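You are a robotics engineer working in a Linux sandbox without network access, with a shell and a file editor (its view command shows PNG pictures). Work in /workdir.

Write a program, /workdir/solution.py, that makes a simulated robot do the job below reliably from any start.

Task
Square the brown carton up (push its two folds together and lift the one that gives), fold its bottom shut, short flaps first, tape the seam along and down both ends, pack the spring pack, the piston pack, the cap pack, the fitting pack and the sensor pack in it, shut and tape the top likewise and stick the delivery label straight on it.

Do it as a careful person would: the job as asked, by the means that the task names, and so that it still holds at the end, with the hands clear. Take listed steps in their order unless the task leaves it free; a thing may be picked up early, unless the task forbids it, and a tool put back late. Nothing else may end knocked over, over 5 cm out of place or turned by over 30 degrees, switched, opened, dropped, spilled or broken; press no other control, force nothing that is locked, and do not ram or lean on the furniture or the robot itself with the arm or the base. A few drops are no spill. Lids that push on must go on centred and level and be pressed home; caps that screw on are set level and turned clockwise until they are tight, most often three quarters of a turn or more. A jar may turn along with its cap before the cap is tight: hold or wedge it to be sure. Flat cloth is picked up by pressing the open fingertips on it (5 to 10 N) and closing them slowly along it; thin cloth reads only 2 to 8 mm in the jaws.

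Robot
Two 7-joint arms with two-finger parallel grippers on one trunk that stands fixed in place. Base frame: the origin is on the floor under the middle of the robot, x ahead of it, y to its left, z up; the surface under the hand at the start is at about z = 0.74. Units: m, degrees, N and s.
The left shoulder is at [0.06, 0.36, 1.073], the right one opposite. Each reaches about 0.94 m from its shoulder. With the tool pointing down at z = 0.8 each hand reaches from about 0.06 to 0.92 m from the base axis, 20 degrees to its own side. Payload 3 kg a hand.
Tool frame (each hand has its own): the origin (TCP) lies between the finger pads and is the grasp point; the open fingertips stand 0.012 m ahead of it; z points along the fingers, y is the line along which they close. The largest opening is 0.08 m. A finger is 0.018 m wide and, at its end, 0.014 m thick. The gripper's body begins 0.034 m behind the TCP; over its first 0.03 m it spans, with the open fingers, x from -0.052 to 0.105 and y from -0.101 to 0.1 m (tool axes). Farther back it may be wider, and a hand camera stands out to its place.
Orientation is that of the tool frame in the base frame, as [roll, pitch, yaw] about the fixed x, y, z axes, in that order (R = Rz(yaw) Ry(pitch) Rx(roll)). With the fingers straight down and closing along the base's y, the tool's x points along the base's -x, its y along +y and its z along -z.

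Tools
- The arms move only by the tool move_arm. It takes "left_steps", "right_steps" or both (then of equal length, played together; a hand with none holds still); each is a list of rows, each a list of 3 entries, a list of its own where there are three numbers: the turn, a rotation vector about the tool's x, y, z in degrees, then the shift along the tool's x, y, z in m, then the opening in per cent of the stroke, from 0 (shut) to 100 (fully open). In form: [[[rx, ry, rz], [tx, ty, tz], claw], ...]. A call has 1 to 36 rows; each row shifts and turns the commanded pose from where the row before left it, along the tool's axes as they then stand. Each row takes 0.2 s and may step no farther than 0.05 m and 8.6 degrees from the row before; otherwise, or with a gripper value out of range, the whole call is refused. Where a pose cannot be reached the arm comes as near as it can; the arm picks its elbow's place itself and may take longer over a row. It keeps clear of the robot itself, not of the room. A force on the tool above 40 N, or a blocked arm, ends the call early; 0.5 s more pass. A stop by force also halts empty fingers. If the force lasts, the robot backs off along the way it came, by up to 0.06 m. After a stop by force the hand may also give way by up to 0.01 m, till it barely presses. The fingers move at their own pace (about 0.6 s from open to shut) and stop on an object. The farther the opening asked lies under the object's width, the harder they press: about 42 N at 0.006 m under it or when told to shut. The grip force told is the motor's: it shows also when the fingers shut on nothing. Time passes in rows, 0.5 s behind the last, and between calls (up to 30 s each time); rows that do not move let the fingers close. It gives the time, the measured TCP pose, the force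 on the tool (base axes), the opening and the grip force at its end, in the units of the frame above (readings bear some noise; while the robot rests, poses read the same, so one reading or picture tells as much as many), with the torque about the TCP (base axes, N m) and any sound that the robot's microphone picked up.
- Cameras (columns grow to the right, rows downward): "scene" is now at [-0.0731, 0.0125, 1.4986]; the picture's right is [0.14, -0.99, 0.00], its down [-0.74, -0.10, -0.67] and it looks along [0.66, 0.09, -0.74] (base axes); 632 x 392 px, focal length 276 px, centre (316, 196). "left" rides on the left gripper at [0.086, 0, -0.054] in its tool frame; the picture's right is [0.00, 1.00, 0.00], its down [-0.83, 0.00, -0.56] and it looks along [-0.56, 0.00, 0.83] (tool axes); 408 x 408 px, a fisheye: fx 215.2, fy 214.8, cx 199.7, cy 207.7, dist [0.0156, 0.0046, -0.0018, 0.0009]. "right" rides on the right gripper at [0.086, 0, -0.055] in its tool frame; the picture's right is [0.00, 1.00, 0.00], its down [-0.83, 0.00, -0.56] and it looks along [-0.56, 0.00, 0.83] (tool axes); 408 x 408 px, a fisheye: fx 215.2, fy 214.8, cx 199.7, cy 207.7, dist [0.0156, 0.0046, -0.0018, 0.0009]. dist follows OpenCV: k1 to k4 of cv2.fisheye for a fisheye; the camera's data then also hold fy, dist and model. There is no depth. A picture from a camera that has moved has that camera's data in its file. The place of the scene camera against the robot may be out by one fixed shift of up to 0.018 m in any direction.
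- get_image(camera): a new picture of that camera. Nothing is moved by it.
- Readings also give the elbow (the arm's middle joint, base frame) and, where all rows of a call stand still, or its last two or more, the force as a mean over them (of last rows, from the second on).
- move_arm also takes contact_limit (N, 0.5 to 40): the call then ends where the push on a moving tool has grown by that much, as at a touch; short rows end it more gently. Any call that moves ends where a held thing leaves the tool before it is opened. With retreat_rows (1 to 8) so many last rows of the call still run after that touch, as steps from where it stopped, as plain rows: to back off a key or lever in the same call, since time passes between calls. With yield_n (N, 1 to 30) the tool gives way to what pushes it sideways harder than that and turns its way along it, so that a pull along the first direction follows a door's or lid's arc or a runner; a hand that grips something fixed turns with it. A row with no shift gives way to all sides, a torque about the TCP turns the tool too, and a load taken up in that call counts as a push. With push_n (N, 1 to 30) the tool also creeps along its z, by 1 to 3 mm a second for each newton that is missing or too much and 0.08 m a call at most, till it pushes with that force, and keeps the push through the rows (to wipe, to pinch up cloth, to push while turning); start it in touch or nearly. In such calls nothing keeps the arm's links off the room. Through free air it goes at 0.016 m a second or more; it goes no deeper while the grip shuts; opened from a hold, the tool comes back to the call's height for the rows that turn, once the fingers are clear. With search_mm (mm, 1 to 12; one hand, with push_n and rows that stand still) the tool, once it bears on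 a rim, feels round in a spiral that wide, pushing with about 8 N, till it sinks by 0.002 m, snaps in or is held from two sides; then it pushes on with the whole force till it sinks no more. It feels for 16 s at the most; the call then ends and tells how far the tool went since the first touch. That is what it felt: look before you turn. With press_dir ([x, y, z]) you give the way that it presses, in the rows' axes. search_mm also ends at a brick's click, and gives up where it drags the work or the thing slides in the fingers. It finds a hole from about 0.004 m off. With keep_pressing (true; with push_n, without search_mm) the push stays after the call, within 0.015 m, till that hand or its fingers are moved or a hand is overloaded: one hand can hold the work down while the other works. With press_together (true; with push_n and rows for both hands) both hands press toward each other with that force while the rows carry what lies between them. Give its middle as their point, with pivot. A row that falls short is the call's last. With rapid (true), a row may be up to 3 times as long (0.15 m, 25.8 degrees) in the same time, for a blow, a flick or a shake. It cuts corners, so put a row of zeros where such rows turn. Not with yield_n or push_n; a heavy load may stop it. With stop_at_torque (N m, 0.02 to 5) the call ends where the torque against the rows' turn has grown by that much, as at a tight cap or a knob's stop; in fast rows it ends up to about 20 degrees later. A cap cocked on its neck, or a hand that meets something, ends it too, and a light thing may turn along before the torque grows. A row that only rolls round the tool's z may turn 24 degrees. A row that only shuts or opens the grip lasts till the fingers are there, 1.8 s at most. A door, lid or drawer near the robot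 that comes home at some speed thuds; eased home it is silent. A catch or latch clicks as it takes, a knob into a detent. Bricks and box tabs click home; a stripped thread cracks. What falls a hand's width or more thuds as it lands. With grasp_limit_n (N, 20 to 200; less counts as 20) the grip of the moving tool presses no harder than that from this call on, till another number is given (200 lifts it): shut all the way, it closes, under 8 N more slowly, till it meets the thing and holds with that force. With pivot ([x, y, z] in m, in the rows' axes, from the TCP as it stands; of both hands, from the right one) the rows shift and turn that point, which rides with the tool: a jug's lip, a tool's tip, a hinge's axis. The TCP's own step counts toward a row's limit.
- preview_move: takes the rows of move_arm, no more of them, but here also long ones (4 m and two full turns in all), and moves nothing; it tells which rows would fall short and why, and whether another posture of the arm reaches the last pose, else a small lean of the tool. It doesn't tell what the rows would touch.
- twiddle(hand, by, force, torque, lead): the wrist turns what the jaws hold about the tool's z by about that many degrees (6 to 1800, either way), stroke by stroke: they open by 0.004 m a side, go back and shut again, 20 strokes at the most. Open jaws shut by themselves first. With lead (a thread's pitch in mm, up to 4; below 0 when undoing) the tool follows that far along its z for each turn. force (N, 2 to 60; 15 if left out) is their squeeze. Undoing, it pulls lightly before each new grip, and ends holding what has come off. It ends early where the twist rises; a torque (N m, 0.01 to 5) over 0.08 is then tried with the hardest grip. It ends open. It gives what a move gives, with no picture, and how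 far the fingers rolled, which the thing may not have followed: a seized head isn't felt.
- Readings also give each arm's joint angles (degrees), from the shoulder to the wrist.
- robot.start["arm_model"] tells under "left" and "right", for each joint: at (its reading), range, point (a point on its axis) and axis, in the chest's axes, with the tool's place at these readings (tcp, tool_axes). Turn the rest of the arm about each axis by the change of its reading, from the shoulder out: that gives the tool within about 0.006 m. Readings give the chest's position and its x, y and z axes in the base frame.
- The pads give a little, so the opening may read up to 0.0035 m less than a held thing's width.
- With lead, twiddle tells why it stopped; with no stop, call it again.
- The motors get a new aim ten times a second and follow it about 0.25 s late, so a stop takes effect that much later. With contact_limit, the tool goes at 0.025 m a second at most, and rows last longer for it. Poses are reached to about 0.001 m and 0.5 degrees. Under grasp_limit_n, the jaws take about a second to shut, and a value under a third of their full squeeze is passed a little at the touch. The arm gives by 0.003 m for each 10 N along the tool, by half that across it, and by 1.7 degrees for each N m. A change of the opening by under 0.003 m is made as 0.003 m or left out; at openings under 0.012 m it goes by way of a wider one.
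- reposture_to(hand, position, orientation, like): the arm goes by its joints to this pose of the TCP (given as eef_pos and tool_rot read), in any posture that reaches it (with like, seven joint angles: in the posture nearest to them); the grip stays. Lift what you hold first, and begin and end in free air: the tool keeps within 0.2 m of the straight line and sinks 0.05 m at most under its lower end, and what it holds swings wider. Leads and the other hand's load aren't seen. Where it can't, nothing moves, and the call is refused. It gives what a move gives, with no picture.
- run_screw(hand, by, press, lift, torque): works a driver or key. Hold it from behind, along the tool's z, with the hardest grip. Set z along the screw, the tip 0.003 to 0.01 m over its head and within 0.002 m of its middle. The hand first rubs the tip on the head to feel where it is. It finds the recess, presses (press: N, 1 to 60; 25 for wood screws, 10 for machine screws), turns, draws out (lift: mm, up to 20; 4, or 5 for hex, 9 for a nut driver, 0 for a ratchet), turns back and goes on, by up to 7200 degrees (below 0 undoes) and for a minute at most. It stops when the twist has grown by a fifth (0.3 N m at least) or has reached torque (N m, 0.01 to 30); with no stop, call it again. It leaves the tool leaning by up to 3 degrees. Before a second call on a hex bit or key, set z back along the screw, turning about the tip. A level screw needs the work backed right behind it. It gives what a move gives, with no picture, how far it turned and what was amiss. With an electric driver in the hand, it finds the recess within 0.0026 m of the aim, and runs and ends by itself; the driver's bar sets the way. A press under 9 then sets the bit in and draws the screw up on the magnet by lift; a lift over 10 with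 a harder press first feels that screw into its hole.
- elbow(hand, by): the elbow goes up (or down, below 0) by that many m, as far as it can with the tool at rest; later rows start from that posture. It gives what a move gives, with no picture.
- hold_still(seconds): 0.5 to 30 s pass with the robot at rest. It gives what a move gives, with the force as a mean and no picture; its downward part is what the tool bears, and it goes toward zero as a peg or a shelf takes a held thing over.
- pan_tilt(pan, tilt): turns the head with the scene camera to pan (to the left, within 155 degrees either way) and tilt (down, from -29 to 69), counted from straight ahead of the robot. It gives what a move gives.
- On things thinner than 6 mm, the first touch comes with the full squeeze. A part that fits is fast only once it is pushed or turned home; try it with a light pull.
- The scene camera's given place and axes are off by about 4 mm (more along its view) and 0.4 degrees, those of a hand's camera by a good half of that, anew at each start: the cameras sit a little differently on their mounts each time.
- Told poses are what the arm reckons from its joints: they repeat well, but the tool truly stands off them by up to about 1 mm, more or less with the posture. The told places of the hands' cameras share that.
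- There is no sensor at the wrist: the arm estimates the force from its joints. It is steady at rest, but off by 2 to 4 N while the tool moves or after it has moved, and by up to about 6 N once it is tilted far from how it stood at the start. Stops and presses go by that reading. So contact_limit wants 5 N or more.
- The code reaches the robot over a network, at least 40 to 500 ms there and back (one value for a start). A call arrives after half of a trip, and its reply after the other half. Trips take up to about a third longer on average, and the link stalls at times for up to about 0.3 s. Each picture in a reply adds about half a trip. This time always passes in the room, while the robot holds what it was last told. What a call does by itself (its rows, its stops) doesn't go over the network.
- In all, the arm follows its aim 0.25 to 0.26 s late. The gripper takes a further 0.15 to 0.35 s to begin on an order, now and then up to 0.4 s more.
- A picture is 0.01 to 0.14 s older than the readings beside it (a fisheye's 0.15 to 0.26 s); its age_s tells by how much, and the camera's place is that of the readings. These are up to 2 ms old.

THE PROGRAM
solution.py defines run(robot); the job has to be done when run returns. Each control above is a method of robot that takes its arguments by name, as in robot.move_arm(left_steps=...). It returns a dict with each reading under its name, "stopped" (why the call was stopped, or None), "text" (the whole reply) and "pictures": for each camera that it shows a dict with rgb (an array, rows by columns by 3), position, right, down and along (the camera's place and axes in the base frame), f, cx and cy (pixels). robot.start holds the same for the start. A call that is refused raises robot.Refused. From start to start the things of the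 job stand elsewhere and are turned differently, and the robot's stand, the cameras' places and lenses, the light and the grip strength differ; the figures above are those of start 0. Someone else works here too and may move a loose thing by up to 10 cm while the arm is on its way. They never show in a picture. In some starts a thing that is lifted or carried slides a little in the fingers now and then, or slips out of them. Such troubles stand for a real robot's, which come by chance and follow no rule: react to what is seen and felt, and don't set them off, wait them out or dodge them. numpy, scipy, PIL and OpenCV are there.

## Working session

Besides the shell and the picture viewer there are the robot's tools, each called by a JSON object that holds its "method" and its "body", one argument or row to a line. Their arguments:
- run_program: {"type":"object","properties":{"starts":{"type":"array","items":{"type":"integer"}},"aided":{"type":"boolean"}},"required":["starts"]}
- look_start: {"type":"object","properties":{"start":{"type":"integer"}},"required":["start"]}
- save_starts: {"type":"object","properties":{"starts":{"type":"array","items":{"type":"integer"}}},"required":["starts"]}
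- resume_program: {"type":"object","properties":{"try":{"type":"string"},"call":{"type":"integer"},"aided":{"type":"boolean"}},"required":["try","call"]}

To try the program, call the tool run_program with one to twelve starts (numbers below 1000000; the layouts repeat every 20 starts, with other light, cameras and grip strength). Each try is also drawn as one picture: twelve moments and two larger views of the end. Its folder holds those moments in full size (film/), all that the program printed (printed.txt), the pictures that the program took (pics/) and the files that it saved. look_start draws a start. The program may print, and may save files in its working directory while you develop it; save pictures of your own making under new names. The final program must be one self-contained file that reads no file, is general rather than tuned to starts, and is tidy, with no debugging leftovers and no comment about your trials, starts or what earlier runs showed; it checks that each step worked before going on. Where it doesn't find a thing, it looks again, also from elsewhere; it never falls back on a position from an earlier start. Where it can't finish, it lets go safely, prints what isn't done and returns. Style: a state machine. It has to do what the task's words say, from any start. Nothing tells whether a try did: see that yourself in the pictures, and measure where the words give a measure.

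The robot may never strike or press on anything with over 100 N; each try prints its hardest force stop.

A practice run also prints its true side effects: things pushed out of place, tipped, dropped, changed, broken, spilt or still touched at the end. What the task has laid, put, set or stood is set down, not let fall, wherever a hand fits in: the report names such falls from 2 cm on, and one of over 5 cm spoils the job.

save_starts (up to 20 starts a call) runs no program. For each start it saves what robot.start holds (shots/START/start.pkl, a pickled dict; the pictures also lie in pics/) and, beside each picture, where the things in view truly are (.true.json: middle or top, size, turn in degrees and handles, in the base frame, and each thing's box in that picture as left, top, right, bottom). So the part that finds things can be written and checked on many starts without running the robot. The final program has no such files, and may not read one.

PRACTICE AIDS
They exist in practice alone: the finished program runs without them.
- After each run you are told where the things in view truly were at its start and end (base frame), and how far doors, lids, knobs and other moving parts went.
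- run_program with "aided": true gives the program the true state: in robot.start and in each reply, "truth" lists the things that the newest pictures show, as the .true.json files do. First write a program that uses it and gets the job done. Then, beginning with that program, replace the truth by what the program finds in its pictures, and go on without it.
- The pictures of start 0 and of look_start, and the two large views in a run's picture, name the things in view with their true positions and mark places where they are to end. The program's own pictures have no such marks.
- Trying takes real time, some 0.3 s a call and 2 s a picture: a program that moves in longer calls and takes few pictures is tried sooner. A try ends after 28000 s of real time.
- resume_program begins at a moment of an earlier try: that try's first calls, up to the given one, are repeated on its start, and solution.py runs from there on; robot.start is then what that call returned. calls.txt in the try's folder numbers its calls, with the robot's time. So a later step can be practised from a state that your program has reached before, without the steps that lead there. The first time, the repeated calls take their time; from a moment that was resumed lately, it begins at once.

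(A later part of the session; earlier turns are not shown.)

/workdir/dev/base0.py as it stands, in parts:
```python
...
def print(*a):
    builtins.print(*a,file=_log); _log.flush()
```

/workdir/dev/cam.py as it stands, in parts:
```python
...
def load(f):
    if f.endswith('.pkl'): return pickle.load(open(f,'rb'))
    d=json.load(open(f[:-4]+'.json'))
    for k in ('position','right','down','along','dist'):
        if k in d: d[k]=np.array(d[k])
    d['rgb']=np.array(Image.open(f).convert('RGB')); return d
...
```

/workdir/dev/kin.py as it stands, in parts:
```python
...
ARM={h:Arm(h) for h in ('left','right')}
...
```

View /workdir/v/a.png

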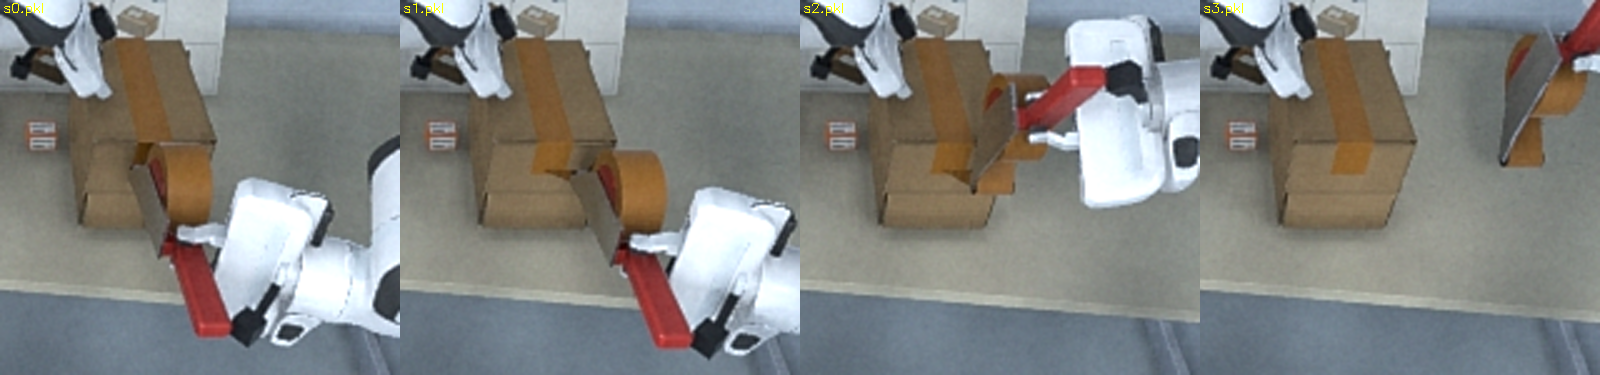

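```bash
cd /workdir
python3 - <<'E'
import json,glob,numpy as np
for k in range(20):
    T={}
    for f in glob.glob(f'shots/{k}/pics/*.true.json'):
        for t in json.load(open(f))['things']: T[t['name']]=t
    def s(n):
        t=T.get(n); return '%5.2f %5.2f %4d'%(t['centre'][0],t['centre'][1],t['yaw']) if t else '   -    -     -  '
    print('%2d'%k,'C',s('brown carton'),'|F',s('label feeder'),'|L',s('carton leaflet'),'|',' '.join('%4.2f,%5.2f'%tuple(T[n+' pack']['centre'][:2]) if n+' pack' in T else '    ?     ' for n in ('spring','piston','cap','fitting','sensor')))
E
python3 -c "
import sys; sys.path.insert(0,'dev')
from kin import *
for h in ARM: print(h,ARM[h].lo,ARM[h].hi)"; cat dev/ex5.py dev/ex7.py
```

```text
 0 C  0.57 -0.09  -90 |F  0.69  0.21  -90 |L    -    -     -   | 0.46, 0.20 0.48, 0.27 0.56, 0.21 0.59, 0.09 0.69, 0.09
 1 C  0.72 -0.19  -90 |F  0.84  0.12  -90 |L    -    -     -   | 0.62, 0.02 0.62, 0.17 0.73, 0.12 0.70, 0.01 0.84,-0.02
 2 C  0.61 -0.16  -86 |F  0.76  0.20  -90 |L    -    -     -   | 0.50,-0.00 0.50, 0.17 0.63, 0.18 0.62, 0.02 0.81, 0.02
 3 C  0.72 -0.14  -90 |F    -    -     -   |L    -    -     -   | 0.63, 0.02 0.57, 0.13 0.70, 0.25 0.62, 0.24 0.86, 0.05
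 4 C  0.63 -0.08  -83 |F    -    -     -   |L    -    -     -   | 0.54, 0.14 0.56, 0.25 0.68, 0.33 0.67, 0.19 0.80, 0.08
 5 C  0.49 -0.22  -75 |F  0.70  0.14  -98 |L    -    -     -   | 0.44,-0.04 0.49, 0.19 0.75,-0.13 0.54, 0.08 0.70,-0.01
 6 C  0.68 -0.24  -90 |F  0.79  0.07  -90 |L    -    -     -   | 0.70,-0.05 0.57, 0.07 0.66, 0.07 0.83,-0.07 0.56, 0.15
 7 C  0.52 -0.17  -81 |F  0.68  0.16 -121 |L    -    -     -   | 0.49, 0.23 0.41, 0.26 0.53, 0.12 0.51, 0.01 0.62, 0.01
 8 C  0.77 -0.21  -89 |F  0.80  0.06  -74 |L    -    -     -   | 0.57, 0.10 0.61, 0.22 0.66, 0.06 0.66,-0.04 0.58,-0.15
 9 C    -    -     -   |F    -    -     -   |L    -    -     -   | 0.55, 0.05 0.57, 0.27 0.66, 0.20 0.55, 0.15 0.72, 0.02
10 C  0.57 -0.12  -66 |F    -    -     -   |L    -    -     -   | 0.75, 0.13 0.47, 0.11 0.58, 0.15 0.45, 0.24 0.65, 0.09
11 C  0.65 -0.22  -78 |F    -    -     -   |L    -    -     -   | 0.52,-0.01 0.50, 0.16 0.62, 0.02 0.82,-0.12 0.64, 0.12
12 C  0.53 -0.09  -90 |F  0.64  0.21  -90 |L  0.86 -0.17  -90 | 0.42, 0.12 0.61, 0.08 0.47, 0.22 0.53, 0.12 0.45, 0.30
13 C  0.54 -0.17  -85 |F  0.78  0.15  -95 |L    -    -     -   | 0.49, 0.29 0.54, 0.09 0.63, 0.24 0.63, 0.14 0.73, 0.00
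14 C  0.58 -0.23  -94 |F  0.70  0.13  -66 |L    -    -     -   | 0.48,-0.02 0.49, 0.24 0.54, 0.12 0.46, 0.10 0.64,-0.01
15 C  0.68 -0.14  -90 |F  0.79  0.17  -90 |L    -    -     -   | 0.57, 0.03 0.54, 0.23 0.66, 0.15 0.66, 0.06 0.79, 0.03
16 C  0.62 -0.20  -82 |F  0.84  0.12  -78 |L    -    -     -   | 0.59, 0.03 0.71, 0.14 0.62, 0.26 0.84,-0.12 0.72, 0.03
17 C    -    -     -   |F  0.76  0.20  -73 |L    -    -     -   | 0.55, 0.12 0.51, 0.32 0.63, 0.25 0.66, 0.07 0.78, 0.08
18 C  0.68 -0.09  -99 |F    -    -     -   |L    -    -     -   | 0.55, 0.12 0.56, 0.34 0.63, 0.23 0.66, 0.12 0.75, 0.08
19 C  0.55 -0.22  -81 |F  0.79  0.12 -102 |L    -    -     -   | 0.58,-0.01 0.51, 0.19 0.61, 0.20 0.58, 0.06 0.71,-0.00
left [-164.  -99. -164.    6. -164.  -33. -209.] [164.  99. 164. 174. 164. 179. 119.]
right [-164.  -99. -164.    6. -164.  -33. -209.] [164.  99. 164. 174. 164. 179. 119.]
a=V(cd(-84),sd(-84),0); bb=np.cross(Z,a)
RR=frame(-Z,-a)
def corner(c,t): return c+a*(0.12+0.16*cd(t)+0.0035*sd(t))+Z*(0.007+0.16*sd(t))
def nest(c,t,da=0,g=0.002,ro=10,o=0.06):
    y=-a*cd(ro)+Z*sd(ro); z=-Z*cd(ro)-a*sd(ro); R=np.column_stack([np.cross(y,z),y,z])
    d=o*sd(ro)-g
    s=max(-max(d-0.0035*(1+cd(t)),0)*sd(ro)/cd(ro),-d*cd(t)/sd(t)) if t<125 else 0.006
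    E=corner(c,t)+a*(s-da)-Z*d
    return (E-R@V(0,-o/2,0.0125),R,o)
def left(c,t):
    e=c-a*(0.12+0.001+0.0035*sd(t)+max(0,0.036-0.055*cd(t)/max(sd(t),0.01)))+0.0015*Z
    return (e-RR@V(-0.009,0,0.012),RR,0.045)
RO=frame(-Z,a)
def side(c,t,da=0,dz=0.009): return (corner(c,t)-a*da-dz*Z-RO@V(-0.009,0,0.012),RO,0.045)
def main(robot):
    b=Bot(robot)
    c=V(0.562,-0.138,0.74)
    b.go(left=up(left(c,2),0.12*Z-0.005*a),right=up(side(c,2,-0.006),0.1*Z)); b.look('scene')
    b.go(left=up(left(c,2),-0.005*a),right=side(c,2,-0.006),step=0.02); allang(b,'down')
    for t,d in ((2,0.015),(2,0.026),(2.5,0.026),(3,0.026),(4,0.026),(6,0.026),(10,0.022),(20,0.014),(30,0.008),(45,0.005),(30,0),(15,0),(10,-0.01)):
        b.go(right=side(c,t,d),left=left(c,2),step=0.008); allang(b,'squeeze %g %g'%(t,d))
    b.go(right=[up(side(c,10,-0.02),0.08*Z),up(nest(c,10,-0.02),0.08*Z),nest(c,10,-0.02,0.012,15),nest(c,10,0,0.012,15)]); allang(b,'nest')
    for t0_,t1 in ((10,30),(30,50),(50,60),(60,70),(70,80),(80,90)):
        ts=np.arange(t0_+2,t1+1,2)
        b.go(right=[nest(c,t,0.005,np.interp(t,[10,40,80,90],[0.012,0.004,0.002,-0.004]),15) for t in ts],left=[left(c,t) for t in ts]); allang(b,'lift %d'%t1)
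    b.look('scene','s0')
    b.go(left=up(left(c,90),-0.03*a)); allang(b,'left off')
    b.go(left=up(left(c,90),-0.2*a+0.25*Z))
    cc=lambda t: c+a*np.interp(t,[120,170],[0,0.16])
    for t0_,t1 in ((90,105),(105,120),(120,135),(135,150),(150,165),(165,174)):
        ts=np.arange(t0_+3,t1+1,3)
        b.go(right=[nest(cc(t),t,0.002,np.interp(t,[90,120],[-0.004,-0.002]),np.interp(t,[110,150],[15,4]),np.interp(t,[120,150],[0.06,0.06])) for t in ts]); allang(b,'over %d'%t1)
        if t1 in (135,174): b.look('scene','s%d'%t1)
    cc=lambda t: c+a*np.interp(t,[120,170],[0.06,0.16])
    for t0_,t1 in ((174,150),(150,135),(135,120),(120,105),(105,90)):
        ts=np.arange(t0_-3,t1-1,-3)
        b.go(right=[nest(cc(t),t,-0.01,0.0,4) for t in ts]); allang(b,'back %d'%t1)
    b.go(right=up(nest(cc(90),90,-0.01,0,4),0.1*Z+0.1*a)); b.look('scene','s2'); allang(b,'released')
def carton(b):
    for t in b.last['truth']:
        if 'carton' in t['name']: print('  ',t['name'][13:],t.get('centre'),t.get('now'),t.get('pivot'),t.get('axis'),t.get('yaw'),t.get('tilt'))
def main(robot):
    b=Bot(robot)
    c=V(0.566,-0.161,0.74); a=V(cd(-84),sd(-84),0); f=np.cross(Z,a); t=74.2
    s=a*cd(t)+Z*sd(t)
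    B=c+0.16*s+0.00525*Z           # middle of the back wall
    P=B-f*(0.1305-0.022)
    R=frame(f,-a)
    b.go(right=[(V(0.55,-0.3,1.1),DOWN),(V(0.5,-0.6,1.1),DOWN)],left=[(V(0.55,0.15,1.08),yawR(-84)),(V(0.5,-0.1,1.08),yawR(-84),0.04)])
    b.go(left=[(P-0.05*f+0.1*Z,frame(f-Z,-a)),(P-0.05*f,R)]); b.show('before'); b.look('scene','s0')
    b.go(left=(P,R),step=0.02); allang(b,'in')
    b.grip('left',0,grasp_limit_n=60); allang(b,'grip')
    W=[]
    for th in (0,15,30,45,60,75,90):
        z=0.74+0.24*sd(th)+0.16*cd(th)+0.04
        W.append((V(np.interp(th,[0,90],[P[0],0.62]),np.interp(th,[0,90],[P[1],-0.13]),z),rot(-a,th)@R))
    b.go(left=W[:2],step=0.02); b.look('scene','s1'); allang(b,'lifted')
    b.go(left=W[2:],step=0.03); allang(b,'hanging'); b.wait(1); b.show('hang')
    R2=frame(-Z,-X); C=V(0.62,-0.13,0)
    P2=C+0.08*sd(t)*Y+0.00175*Y-0.08*cd(t)*(-X)*1+Z*(0.74+0.261-0.022)
    b.go(left=(P2+0.03*Z,R2)); allang(b,'yawed')
    b.go(left=(P2,R2),step=0.006); allang(b,'down'); b.show()
    b.grip('left',0.04)
    b.go(left=(P2+0.06*Z,R2)); b.go(left=(P2+0.06*Z+0.2*Y,R2)); b.look('scene','s2'); allang(b,'free'); carton(b)
```

```bash
cd /workdir; ls; ls dev
```

```text
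dev
last
pics
runs
shots
solution.py
start0
v
base0.py
cam.py
common0.py
crop.py
ex1.py
ex10.py
ex11.py
ex12.py
ex13.py
ex14.py
ex15.py
ex16.py
ex2.py
ex3.py
ex4.py
ex5.py
ex6.py
ex7.py
ex8.py
ex9.py
geo.py
kin.py
mont.py
```

```bash
cd /workdir; cat dev/base0.py dev/common0.py dev/geo.py dev/kin.py dev/cam.py
```

```text
import math, pickle
import numpy as np
import cv2
from scipy.spatial.transform import Rotation as Rot, Slerp

def V(*a): return np.array(a, float)
def unit(v): v=np.asarray(v,float); return v/np.linalg.norm(v)
def rot(axis, deg): return Rot.from_rotvec(unit(axis)*math.radians(deg)).as_matrix()
X,Y,Z=np.eye(3)
DOWN=np.diag([-1.,1,-1])
def frame(z, x):
    z=unit(z); x=unit(np.asarray(x,float)-z*np.dot(x,z)); return np.column_stack([x,np.cross(z,x),z])
CAM_AT=V(0.086,0,-0.054); CAM_TILT=rot(Y,-34.25)
def cam_pose(eye, target, xdir):
    Rc=frame(np.asarray(target)-eye, xdir)
    R=Rc@CAM_TILT.T
    return np.asarray(eye)-R@CAM_AT, R

class Bot:
    def __init__(s, robot):
        s.r=robot; s.last=robot.start; s.cmd={}
        for h in ('left','right'): s.cmd[h]=list(s.pose(h))+[s.last[h+'_opening']]
        s.n=0
    def pose(s,h):
        return np.array(s.last[h+'_eef_pos']), Rot.from_euler('xyz',s.last[h+'_tool_rot'],degrees=True).as_matrix()
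    def force(s,h): return np.array(s.last[h+'_ft_force'])
    def show(s,tag=''):
        L=s.last
        print(tag,'t=%.1f'%L['time_s'],'stop=',L.get('stopped'))
        for h in ('left','right'):
            print('   ',h,L[h+'_eef_pos'],L[h+'_tool_rot'],'F',L[h+'_ft_force'],'T',L[h+'_torque'],'o',L[h+'_opening'],L[h+'_gripper_force'],L[h+'_joint angles'])
    def go(s, left=None, right=None, step=0.04, turn=7., soft=False, **kw):
        # each: list of (p,R,opening)
        ways={h:w for h,w in (('left',left),('right',right)) if w is not None}
        ways={h:(w if isinstance(w,list) else [w]) for h,w in ways.items()}
        n=max(len(w) for w in ways.values())
        rows={h:[] for h in ways}
        cur={h:list(s.cmd[h]) for h in ways}
        for i in range(n):
            tgt={}
            k=1
            for h,w in ways.items():
                t=list(w[min(i,len(w)-1)])+[None]*2
                t=[cur[h][j] if t[j] is None else t[j] for j in range(3)]
                tgt[h]=t
                k=max(k,math.ceil(np.linalg.norm(t[0]-cur[h][0])/step),math.ceil(np.degrees(Rot.from_matrix(cur[h][1].T@t[1]).magnitude())/turn))
            for h in ways:
                p,R,o=cur[h]; rv=Rot.from_matrix(R.T@tgt[h][1]).as_rotvec()/k; d=(tgt[h][0]-p)/k
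                for j in range(k):
                    rows[h].append([np.degrees(rv).tolist(),(R.T@d).tolist(),float(np.clip(tgt[h][2]/0.08*100,0,100))])
                    R=R@Rot.from_rotvec(rv).as_matrix()
                cur[h]=tgt[h]
        N=len(next(iter(rows.values())))
        for a in range(0,N,36):
            s.last=s.r.move_arm(**{h+'_steps':rows[h][a:a+36] for h in rows},**kw)
            if s.last['stopped']: break
        for h in ways:
            s.cmd[h]=cur[h]
            pm,Rm=s.pose(h); ep=np.linalg.norm(pm-cur[h][0]); er=np.degrees(Rot.from_matrix(Rm.T@cur[h][1]).magnitude())
            if (ep>0.012 or er>5) and not s.last['stopped']: print('OFF',h,round(ep,4),round(er,1),s.last['text'][:400].replace(chr(10),' | '))
            if s.last['stopped'] or kw.get('push_n') or kw.get('yield_n'): s.cmd[h]=list(s.pose(h))+[cur[h][2]]
        if s.last['stopped'] and not ('contact_limit' in kw or soft):
            s.show('STOP'); s.angles('STOP'); s.look('scene','sstop'); raise RuntimeError(s.last['stopped'])
        return s.last['stopped']
    def grip(s,h,o,**kw):
        s.cmd[h][2]=o
        for i in range(3):
            s.last=s.r.move_arm(**{h+'_steps':[[[0,0,0],[0,0,0],o/0.08*100]]*3},**kw)
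            w=s.last[h+'_opening']
            if abs(w-o)<0.002 or s.last[h+'_gripper_force']>12: break
        print('grip',h,i,w,s.last[h+'_gripper_force'])
        return w
    def pic(s,cam,name=None):
        r=s.r.get_image(camera=cam)
        p=r['pictures'][cam]
        if name:
            pickle.dump(dict(p,truth=r.get('truth')),open(name+'.pkl','wb'))
        return p
    def truth(s,name):
        for t in s.last.get('truth') or []:
            if t['name']==name: return t
    def angles(s,tag=''):
        out=[]
        for t in s.last.get('truth') or []:
            if 'now' in t and (abs(t['now'])<0.5 or t['name'].endswith('back wall')): pass
            elif 'now' in t: out.append('%s=%g'%(t['name'][13:].replace(' flap','').replace('bottom','B').replace('top','T').replace(' ','_'),t['now']))
            elif t['name']=='brown carton': out.append('C=%s yaw %g tilt %g'%(t['centre'],t['yaw'],t['tilt']))
        print(tag,'t=%.1f'%s.last['time_s'],(s.last.get('stopped') or '')[:60],'FL',s.last['left_ft_force'],'FR',s.last['right_ft_force'],' '.join(sorted(out)))
    def wait(s,t): s.last=s.r.hold_still(seconds=t)
    def look(s,cam,name=None):
        r=s.r.get_image(camera=cam); s.last=dict(s.last,truth=r.get('truth'))
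        p=r['pictures'][cam]
        if name: pickle.dump(dict(p,truth=r.get('truth')),open(name+'.pkl','wb'))
        return p
def tip(p,R,o=None): return (np.asarray(p)-0.012*R[:,2],R,o)
import builtins,time
_log=open('log.txt','w')
def print(*a):
    builtins.print(*a,file=_log); _log.flush()
def sd(t): return math.sin(math.radians(t))
def cd(t): return math.cos(math.radians(t))
def up(w,d): return (w[0]+d,)+tuple(w[1:])
def yawR(deg): return rot(Z,deg)@DOWN
ROLLER=V(-0.1795,-0.034,-0.002)
def gun(c,t,lam):
    u=-Z*cd(lam)-t*sd(lam); v=-t*cd(lam)+Z*sd(lam); R=np.column_stack([-u,v,np.cross(-u,v)])
    return (c-R@ROLLER,R)
def ft(b,h,tag=''):
    L=b.last; print(tag,'t=%.1f'%L['time_s'],(L.get('stopped') or '')[:50],h[0],'p',L[h+'_eef_pos'],'F',L[h+'_ft_force'],'T',L[h+'_torque'],'o',L[h+'_opening'], L['text'][L['text'].find('sound'):][:80] if 'sound' in L['text'] else '')
def repost(b,h,p,R,like):
    b.last=b.r.reposture_to(hand=h,position=list(map(float,p)),orientation=Rot.from_matrix(R).as_euler('xyz',degrees=True).tolist(),like=list(map(float,like)))
    b.cmd[h]=[np.array(p),R,b.cmd[h][2]]
def run(robot):
    import traceback
    t0=time.time()
    try: main(robot)
    except Exception: print(traceback.format_exc())
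    print('real',time.time()-t0)
def turn(w,o,M):
    return (o+M@(w[0]-o),M@w[1])+tuple(w[2:])
def T(b,n):
    return b.truth('brown carton'+(' '+n if n else ''))
def allang(b,tag):
    out=[]
    for t in b.last.get('truth') or []:
        if 'now' in t and (abs(t['now'])<0.6 or t['name'].endswith('back wall')): pass
        elif 'now' in t: out.append('%s=%g'%(t['name'][13:].replace(' flap','').replace('bottom','B').replace('top','T').replace(' ','_'),t['now']))
        elif t['name']=='brown carton': out.append('C=%s yaw %g tilt %g'%(t['centre'],t['yaw'],t['tilt']))
    print(tag,'t=%.1f'%b.last['time_s'],'FL',b.last['left_ft_force'],'FR',b.last['right_ft_force'],' '.join(sorted(out)))
def carton(b):
    for t in b.last['truth']:
        if 'carton' in t['name']: print('  ',t['name'][13:],t.get('centre'),t.get('now'),t.get('pivot'),t.get('axis'),t.get('yaw'),t.get('tilt'))
TZ=0.74
def short_pose(hinge,i,k,th,r=0.053,lean=25,o=0.08,off=0.0):
    z=-Z*cd(lean)+i*sd(lean); R=frame(z,k); s=np.sign(R[:,1]@i)
    P=hinge+r*(i*sd(th)+Z*cd(th))+(0.0105+off)*(-i*cd(th)+Z*sd(th))
    return (P-R@V(0,s*(o/2+0.007),0.0055),R,o)
def flat_pose(hinge,i,th,r=0.055,lean=20,o=0.08,off=0.0):
    R=frame(-Z*cd(lean)+i*sd(lean),-i); n=-i*cd(th)+Z*sd(th)
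    P=hinge+r*(i*sd(th)+Z*cd(th))+(0.0035+off+0.009*abs(R[:,0]@n))*n
    return (P-0.0125*R[:,2],R,o)
def long_pose(hinge,i,th,r=0.055,lean=20,o=0.08,off=0.0):
    if th>=-lean: return flat_pose(hinge,i,th,r,lean,o,off)
    R=frame(-Z*cd(lean)+i*sd(lean),-i); n=-i*cd(th)+Z*sd(th)
    E=hinge+0.08*(i*sd(th)+Z*cd(th))+0.0035*n
    return (E+(0.009+off)*R[:,0]+(0.08-r-0.0125)*R[:,2],R,o)
def gun2(c,t,lam,droop=18):
    p,R=gun(c,t,lam); return (p,R@rot(Y,-droop))
import pickle, math, numpy as np
from scipy.spatial.transform import Rotation as Rot
_s=pickle.load(open('/workdir/shots/0/start.pkl','rb'))
CH=np.array([0,0,1.073])
def _rm(a,t):
    K=np.array([[0,-a[2],a[1]],[a[2],0,-a[0]],[-a[1],a[0],0]]); return np.eye(3)+math.sin(t)*K+(1-math.cos(t))*K@K
class Arm:
    def __init__(s,h):
        m=_s['arm_model'][h]; s.h=h
        s.q0=np.array(m['at']); s.lo,s.hi=np.array(m['range']).T
        s.pt=np.array(m['point'])+CH; s.ax=np.array(m['axis']); s.ax/=np.linalg.norm(s.ax,axis=1)[:,None]
        s.tcp=np.array(m['tcp'])+CH; s.R=Rot.from_matrix(np.array(m['tool_axes']).T).as_matrix()
    def fk(s,q):
        R=np.eye(3); t=np.zeros(3); P=[];A=[]
        for i in range(7):
            P.append(R@s.pt[i]+t); A.append(R@s.ax[i])
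            M=_rm(s.ax[i],math.radians(q[i]-s.q0[i])); t=R@(s.pt[i]-M@s.pt[i])+t; R=R@M
        return R@s.tcp+t,R@s.R,np.array(P),np.array(A)
    def ik(s,p,R,q,it=60,pref=None,w=0.0):
        q=np.array(q,float)
        for _ in range(it):
            p1,R1,P,A=s.fk(q)
            e=np.r_[p-p1,0.3*Rot.from_matrix(R@R1.T).as_rotvec()]
            J=np.vstack([np.cross(A,p1-P).T,0.3*A.T])
            n=np.linalg.norm(e)
            if n<2e-4 and not w: break
            if n>0.08: e*=0.08/n
            free=np.ones(7,bool)
            for k in range(3):
                Jf=J*free; Ji=Jf.T@np.linalg.inv(Jf@Jf.T+1e-4*np.eye(6)); d=np.degrees(Ji@e)
                if w:
                    mid=(s.lo+s.hi)/2; x=(q-mid)/((s.hi-s.lo)/2)
                    g=-20*x**7*w+(0 if pref is None else 0.1*w*(pref-q))
                    d+=((np.eye(7)-Ji@Jf)@(g*free))
                bad=((q+d<s.lo+1)&(d<0))|((q+d>s.hi-1)&(d>0))
                if not (bad&free).any(): break
                free&=~bad
            q=np.clip(q+d*free,s.lo+1,s.hi-1)
        p1,R1,P,A=s.fk(q)
        return q,np.linalg.norm(p-p1)+0.3*Rot.from_matrix(R@R1.T).magnitude()
    def margin(s,q): return np.minimum(q-s.lo,s.hi-q).min()
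    def solutions(s,p,R,n=30,seed=0):
        rng=np.random.default_rng(seed); out=[]
        for i in range(n):
            q=s.q0+rng.normal(size=7)*[40,25,40,20,60,40,90] if i else s.q0
            q,e=s.ik(p,R,np.clip(q,s.lo+5,s.hi-5),40)
            if e>2e-3: continue
            q,e=s.ik(p,R,q,30,w=1); q,e=s.ik(p,R,q)
            if e<1e-3 and all(np.abs(q-o).max()>25 for o in out): out.append(q)
        return sorted(out,key=lambda q:-s.margin(q))
    def follow(s,poses,q,w=0.5,name=''):
        """continue from q through the poses; prints worst error, margin, lowest elbow and wrist"""
        p0,R0,_,_=s.fk(q); worst=0; mg=99; le=lw=9; Q=[]
        for t in poses:
            p,R=t[0],t[1]
            rv=Rot.from_matrix(R0.T@R).as_rotvec(); k=max(1,math.ceil(np.linalg.norm(p-p0)/0.04),math.ceil(np.degrees(np.linalg.norm(rv))/8))
            for j in range(1,k+1):
                pp=p0+(p-p0)*j/k; RR=R0@Rot.from_rotvec(rv*j/k).as_matrix()
                q,e=s.ik(pp,RR,q,3,w=w); q,e=s.ik(pp,RR,q,15)
                P=s.fk(q)[2]; worst=max(worst,e); mg=min(mg,s.margin(q)); le=min(le,P[3,2]); lw=min(lw,P[4,2])
            p0,R0=p,R; Q.append(q)
        if name: print('%-28s %s err %.4f margin %3.0f elbow z %.2f wrist z %.2f q'%(name,s.h[0],worst,mg,le,lw),np.round(q).astype(int))
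        return q,worst,mg,Q
ARM={h:Arm(h) for h in ('left','right')}
def V(*a): return np.array(a, float)
def unit(v): v=np.asarray(v,float); return v/np.linalg.norm(v)
def rot(axis, deg): return Rot.from_rotvec(unit(axis)*math.radians(deg)).as_matrix()
X,Y,Z=np.eye(3)
def frame(z, x):
    z=unit(z); x=unit(np.asarray(x,float)-z*np.dot(x,z)); return np.column_stack([x,np.cross(z,x),z])
def sd(t): return math.sin(math.radians(t))
def cd(t): return math.cos(math.radians(t))
import numpy as np, cv2, pickle, json
from PIL import Image, ImageDraw
def project(pic, P):
    P=np.asarray(P,float)-pic['position']
    x,y,z=P@pic['right'],P@pic['down'],P@pic['along']
    if 'dist' in pic:
        r=np.hypot(x,y)+1e-12; t=np.arctan2(r,z); k=pic['dist']; t2=t*t
        d=t*(1+t2*(k[0]+t2*(k[1]+t2*(k[2]+t2*k[3]))))/r
        return np.stack([pic['cx']+pic['f']*x*d,pic['cy']+pic['fy']*y*d],-1)
    z=np.maximum(z,1e-6)
    return np.stack([pic['cx']+pic['f']*x/z,pic['cy']+pic['f']*y/z],-1)
def ray(pic,uv):
    uv=np.asarray(uv,float)
    x=(uv[...,0]-pic['cx'])/pic['f']; y=(uv[...,1]-pic['cy'])/pic.get('fy',pic['f'])
    if 'dist' in pic:
        d=np.hypot(x,y)+1e-12; t=d.copy(); k=pic['dist']
        for _ in range(8):
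            t2=t*t; t=d/(1+t2*(k[0]+t2*(k[1]+t2*(k[2]+t2*k[3]))))
        s=np.sin(t)/d; x,y,z=x*s,y*s,np.cos(t)
    else: z=np.ones_like(x)
    v=x[...,None]*pic['right']+y[...,None]*pic['down']+z[...,None]*pic['along']
    return v/np.linalg.norm(v,axis=-1,keepdims=True)
def load(f):
    if f.endswith('.pkl'): return pickle.load(open(f,'rb'))
    d=json.load(open(f[:-4]+'.json'))
    for k in ('position','right','down','along','dist'):
        if k in d: d[k]=np.array(d[k])
    d['rgb']=np.array(Image.open(f).convert('RGB')); return d
def plane(pic,o,u,v,ur,vr,res,grid=0.01,gain=1.5):
    # image right = u, image up = v
    us=np.arange(ur[0],ur[1],res); vs=np.arange(vr[1],vr[0],-res)
    P=np.asarray(o)+us[None,:,None]*np.asarray(u)+vs[:,None,None]*np.asarray(v)
    m=project(pic,P).astype(np.float32)
    im=cv2.remap(pic['rgb'],m[...,0],m[...,1],cv2.INTER_CUBIC)
    im=Image.fromarray(np.clip(im*gain,0,255).astype(np.uint8)); d=ImageDraw.Draw(im,'RGBA')
    if grid:
        for i in range(int(np.ceil(ur[0]/grid)),int(ur[1]/grid)+1):
            x=(i*grid-ur[0])/res; d.line([x,0,x,im.height],fill=(0,255,255,110 if i%5==0 else 35))
            if i%2==0: d.text((x+2,2),'%d'%round(i*grid*1000),fill=(255,255,0))
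        for i in range(int(np.ceil(vr[0]/grid)),int(vr[1]/grid)+1):
            y=(vr[1]-i*grid)/res; d.line([0,y,im.width,y],fill=(0,255,255,110 if i%5==0 else 35))
            if i%2==0: d.text((2,y+2),'%d'%round(i*grid*1000),fill=(255,255,0))
    return im
def stack(ims,cols):
    w=max(i.width for i in ims);h=max(i.height for i in ims)
    M=Image.new('RGB',(w*min(cols,len(ims)),h*((len(ims)+cols-1)//cols)))
    for k,i in enumerate(ims): M.paste(i,((k%cols)*w,(k//cols)*h))
    return M
```

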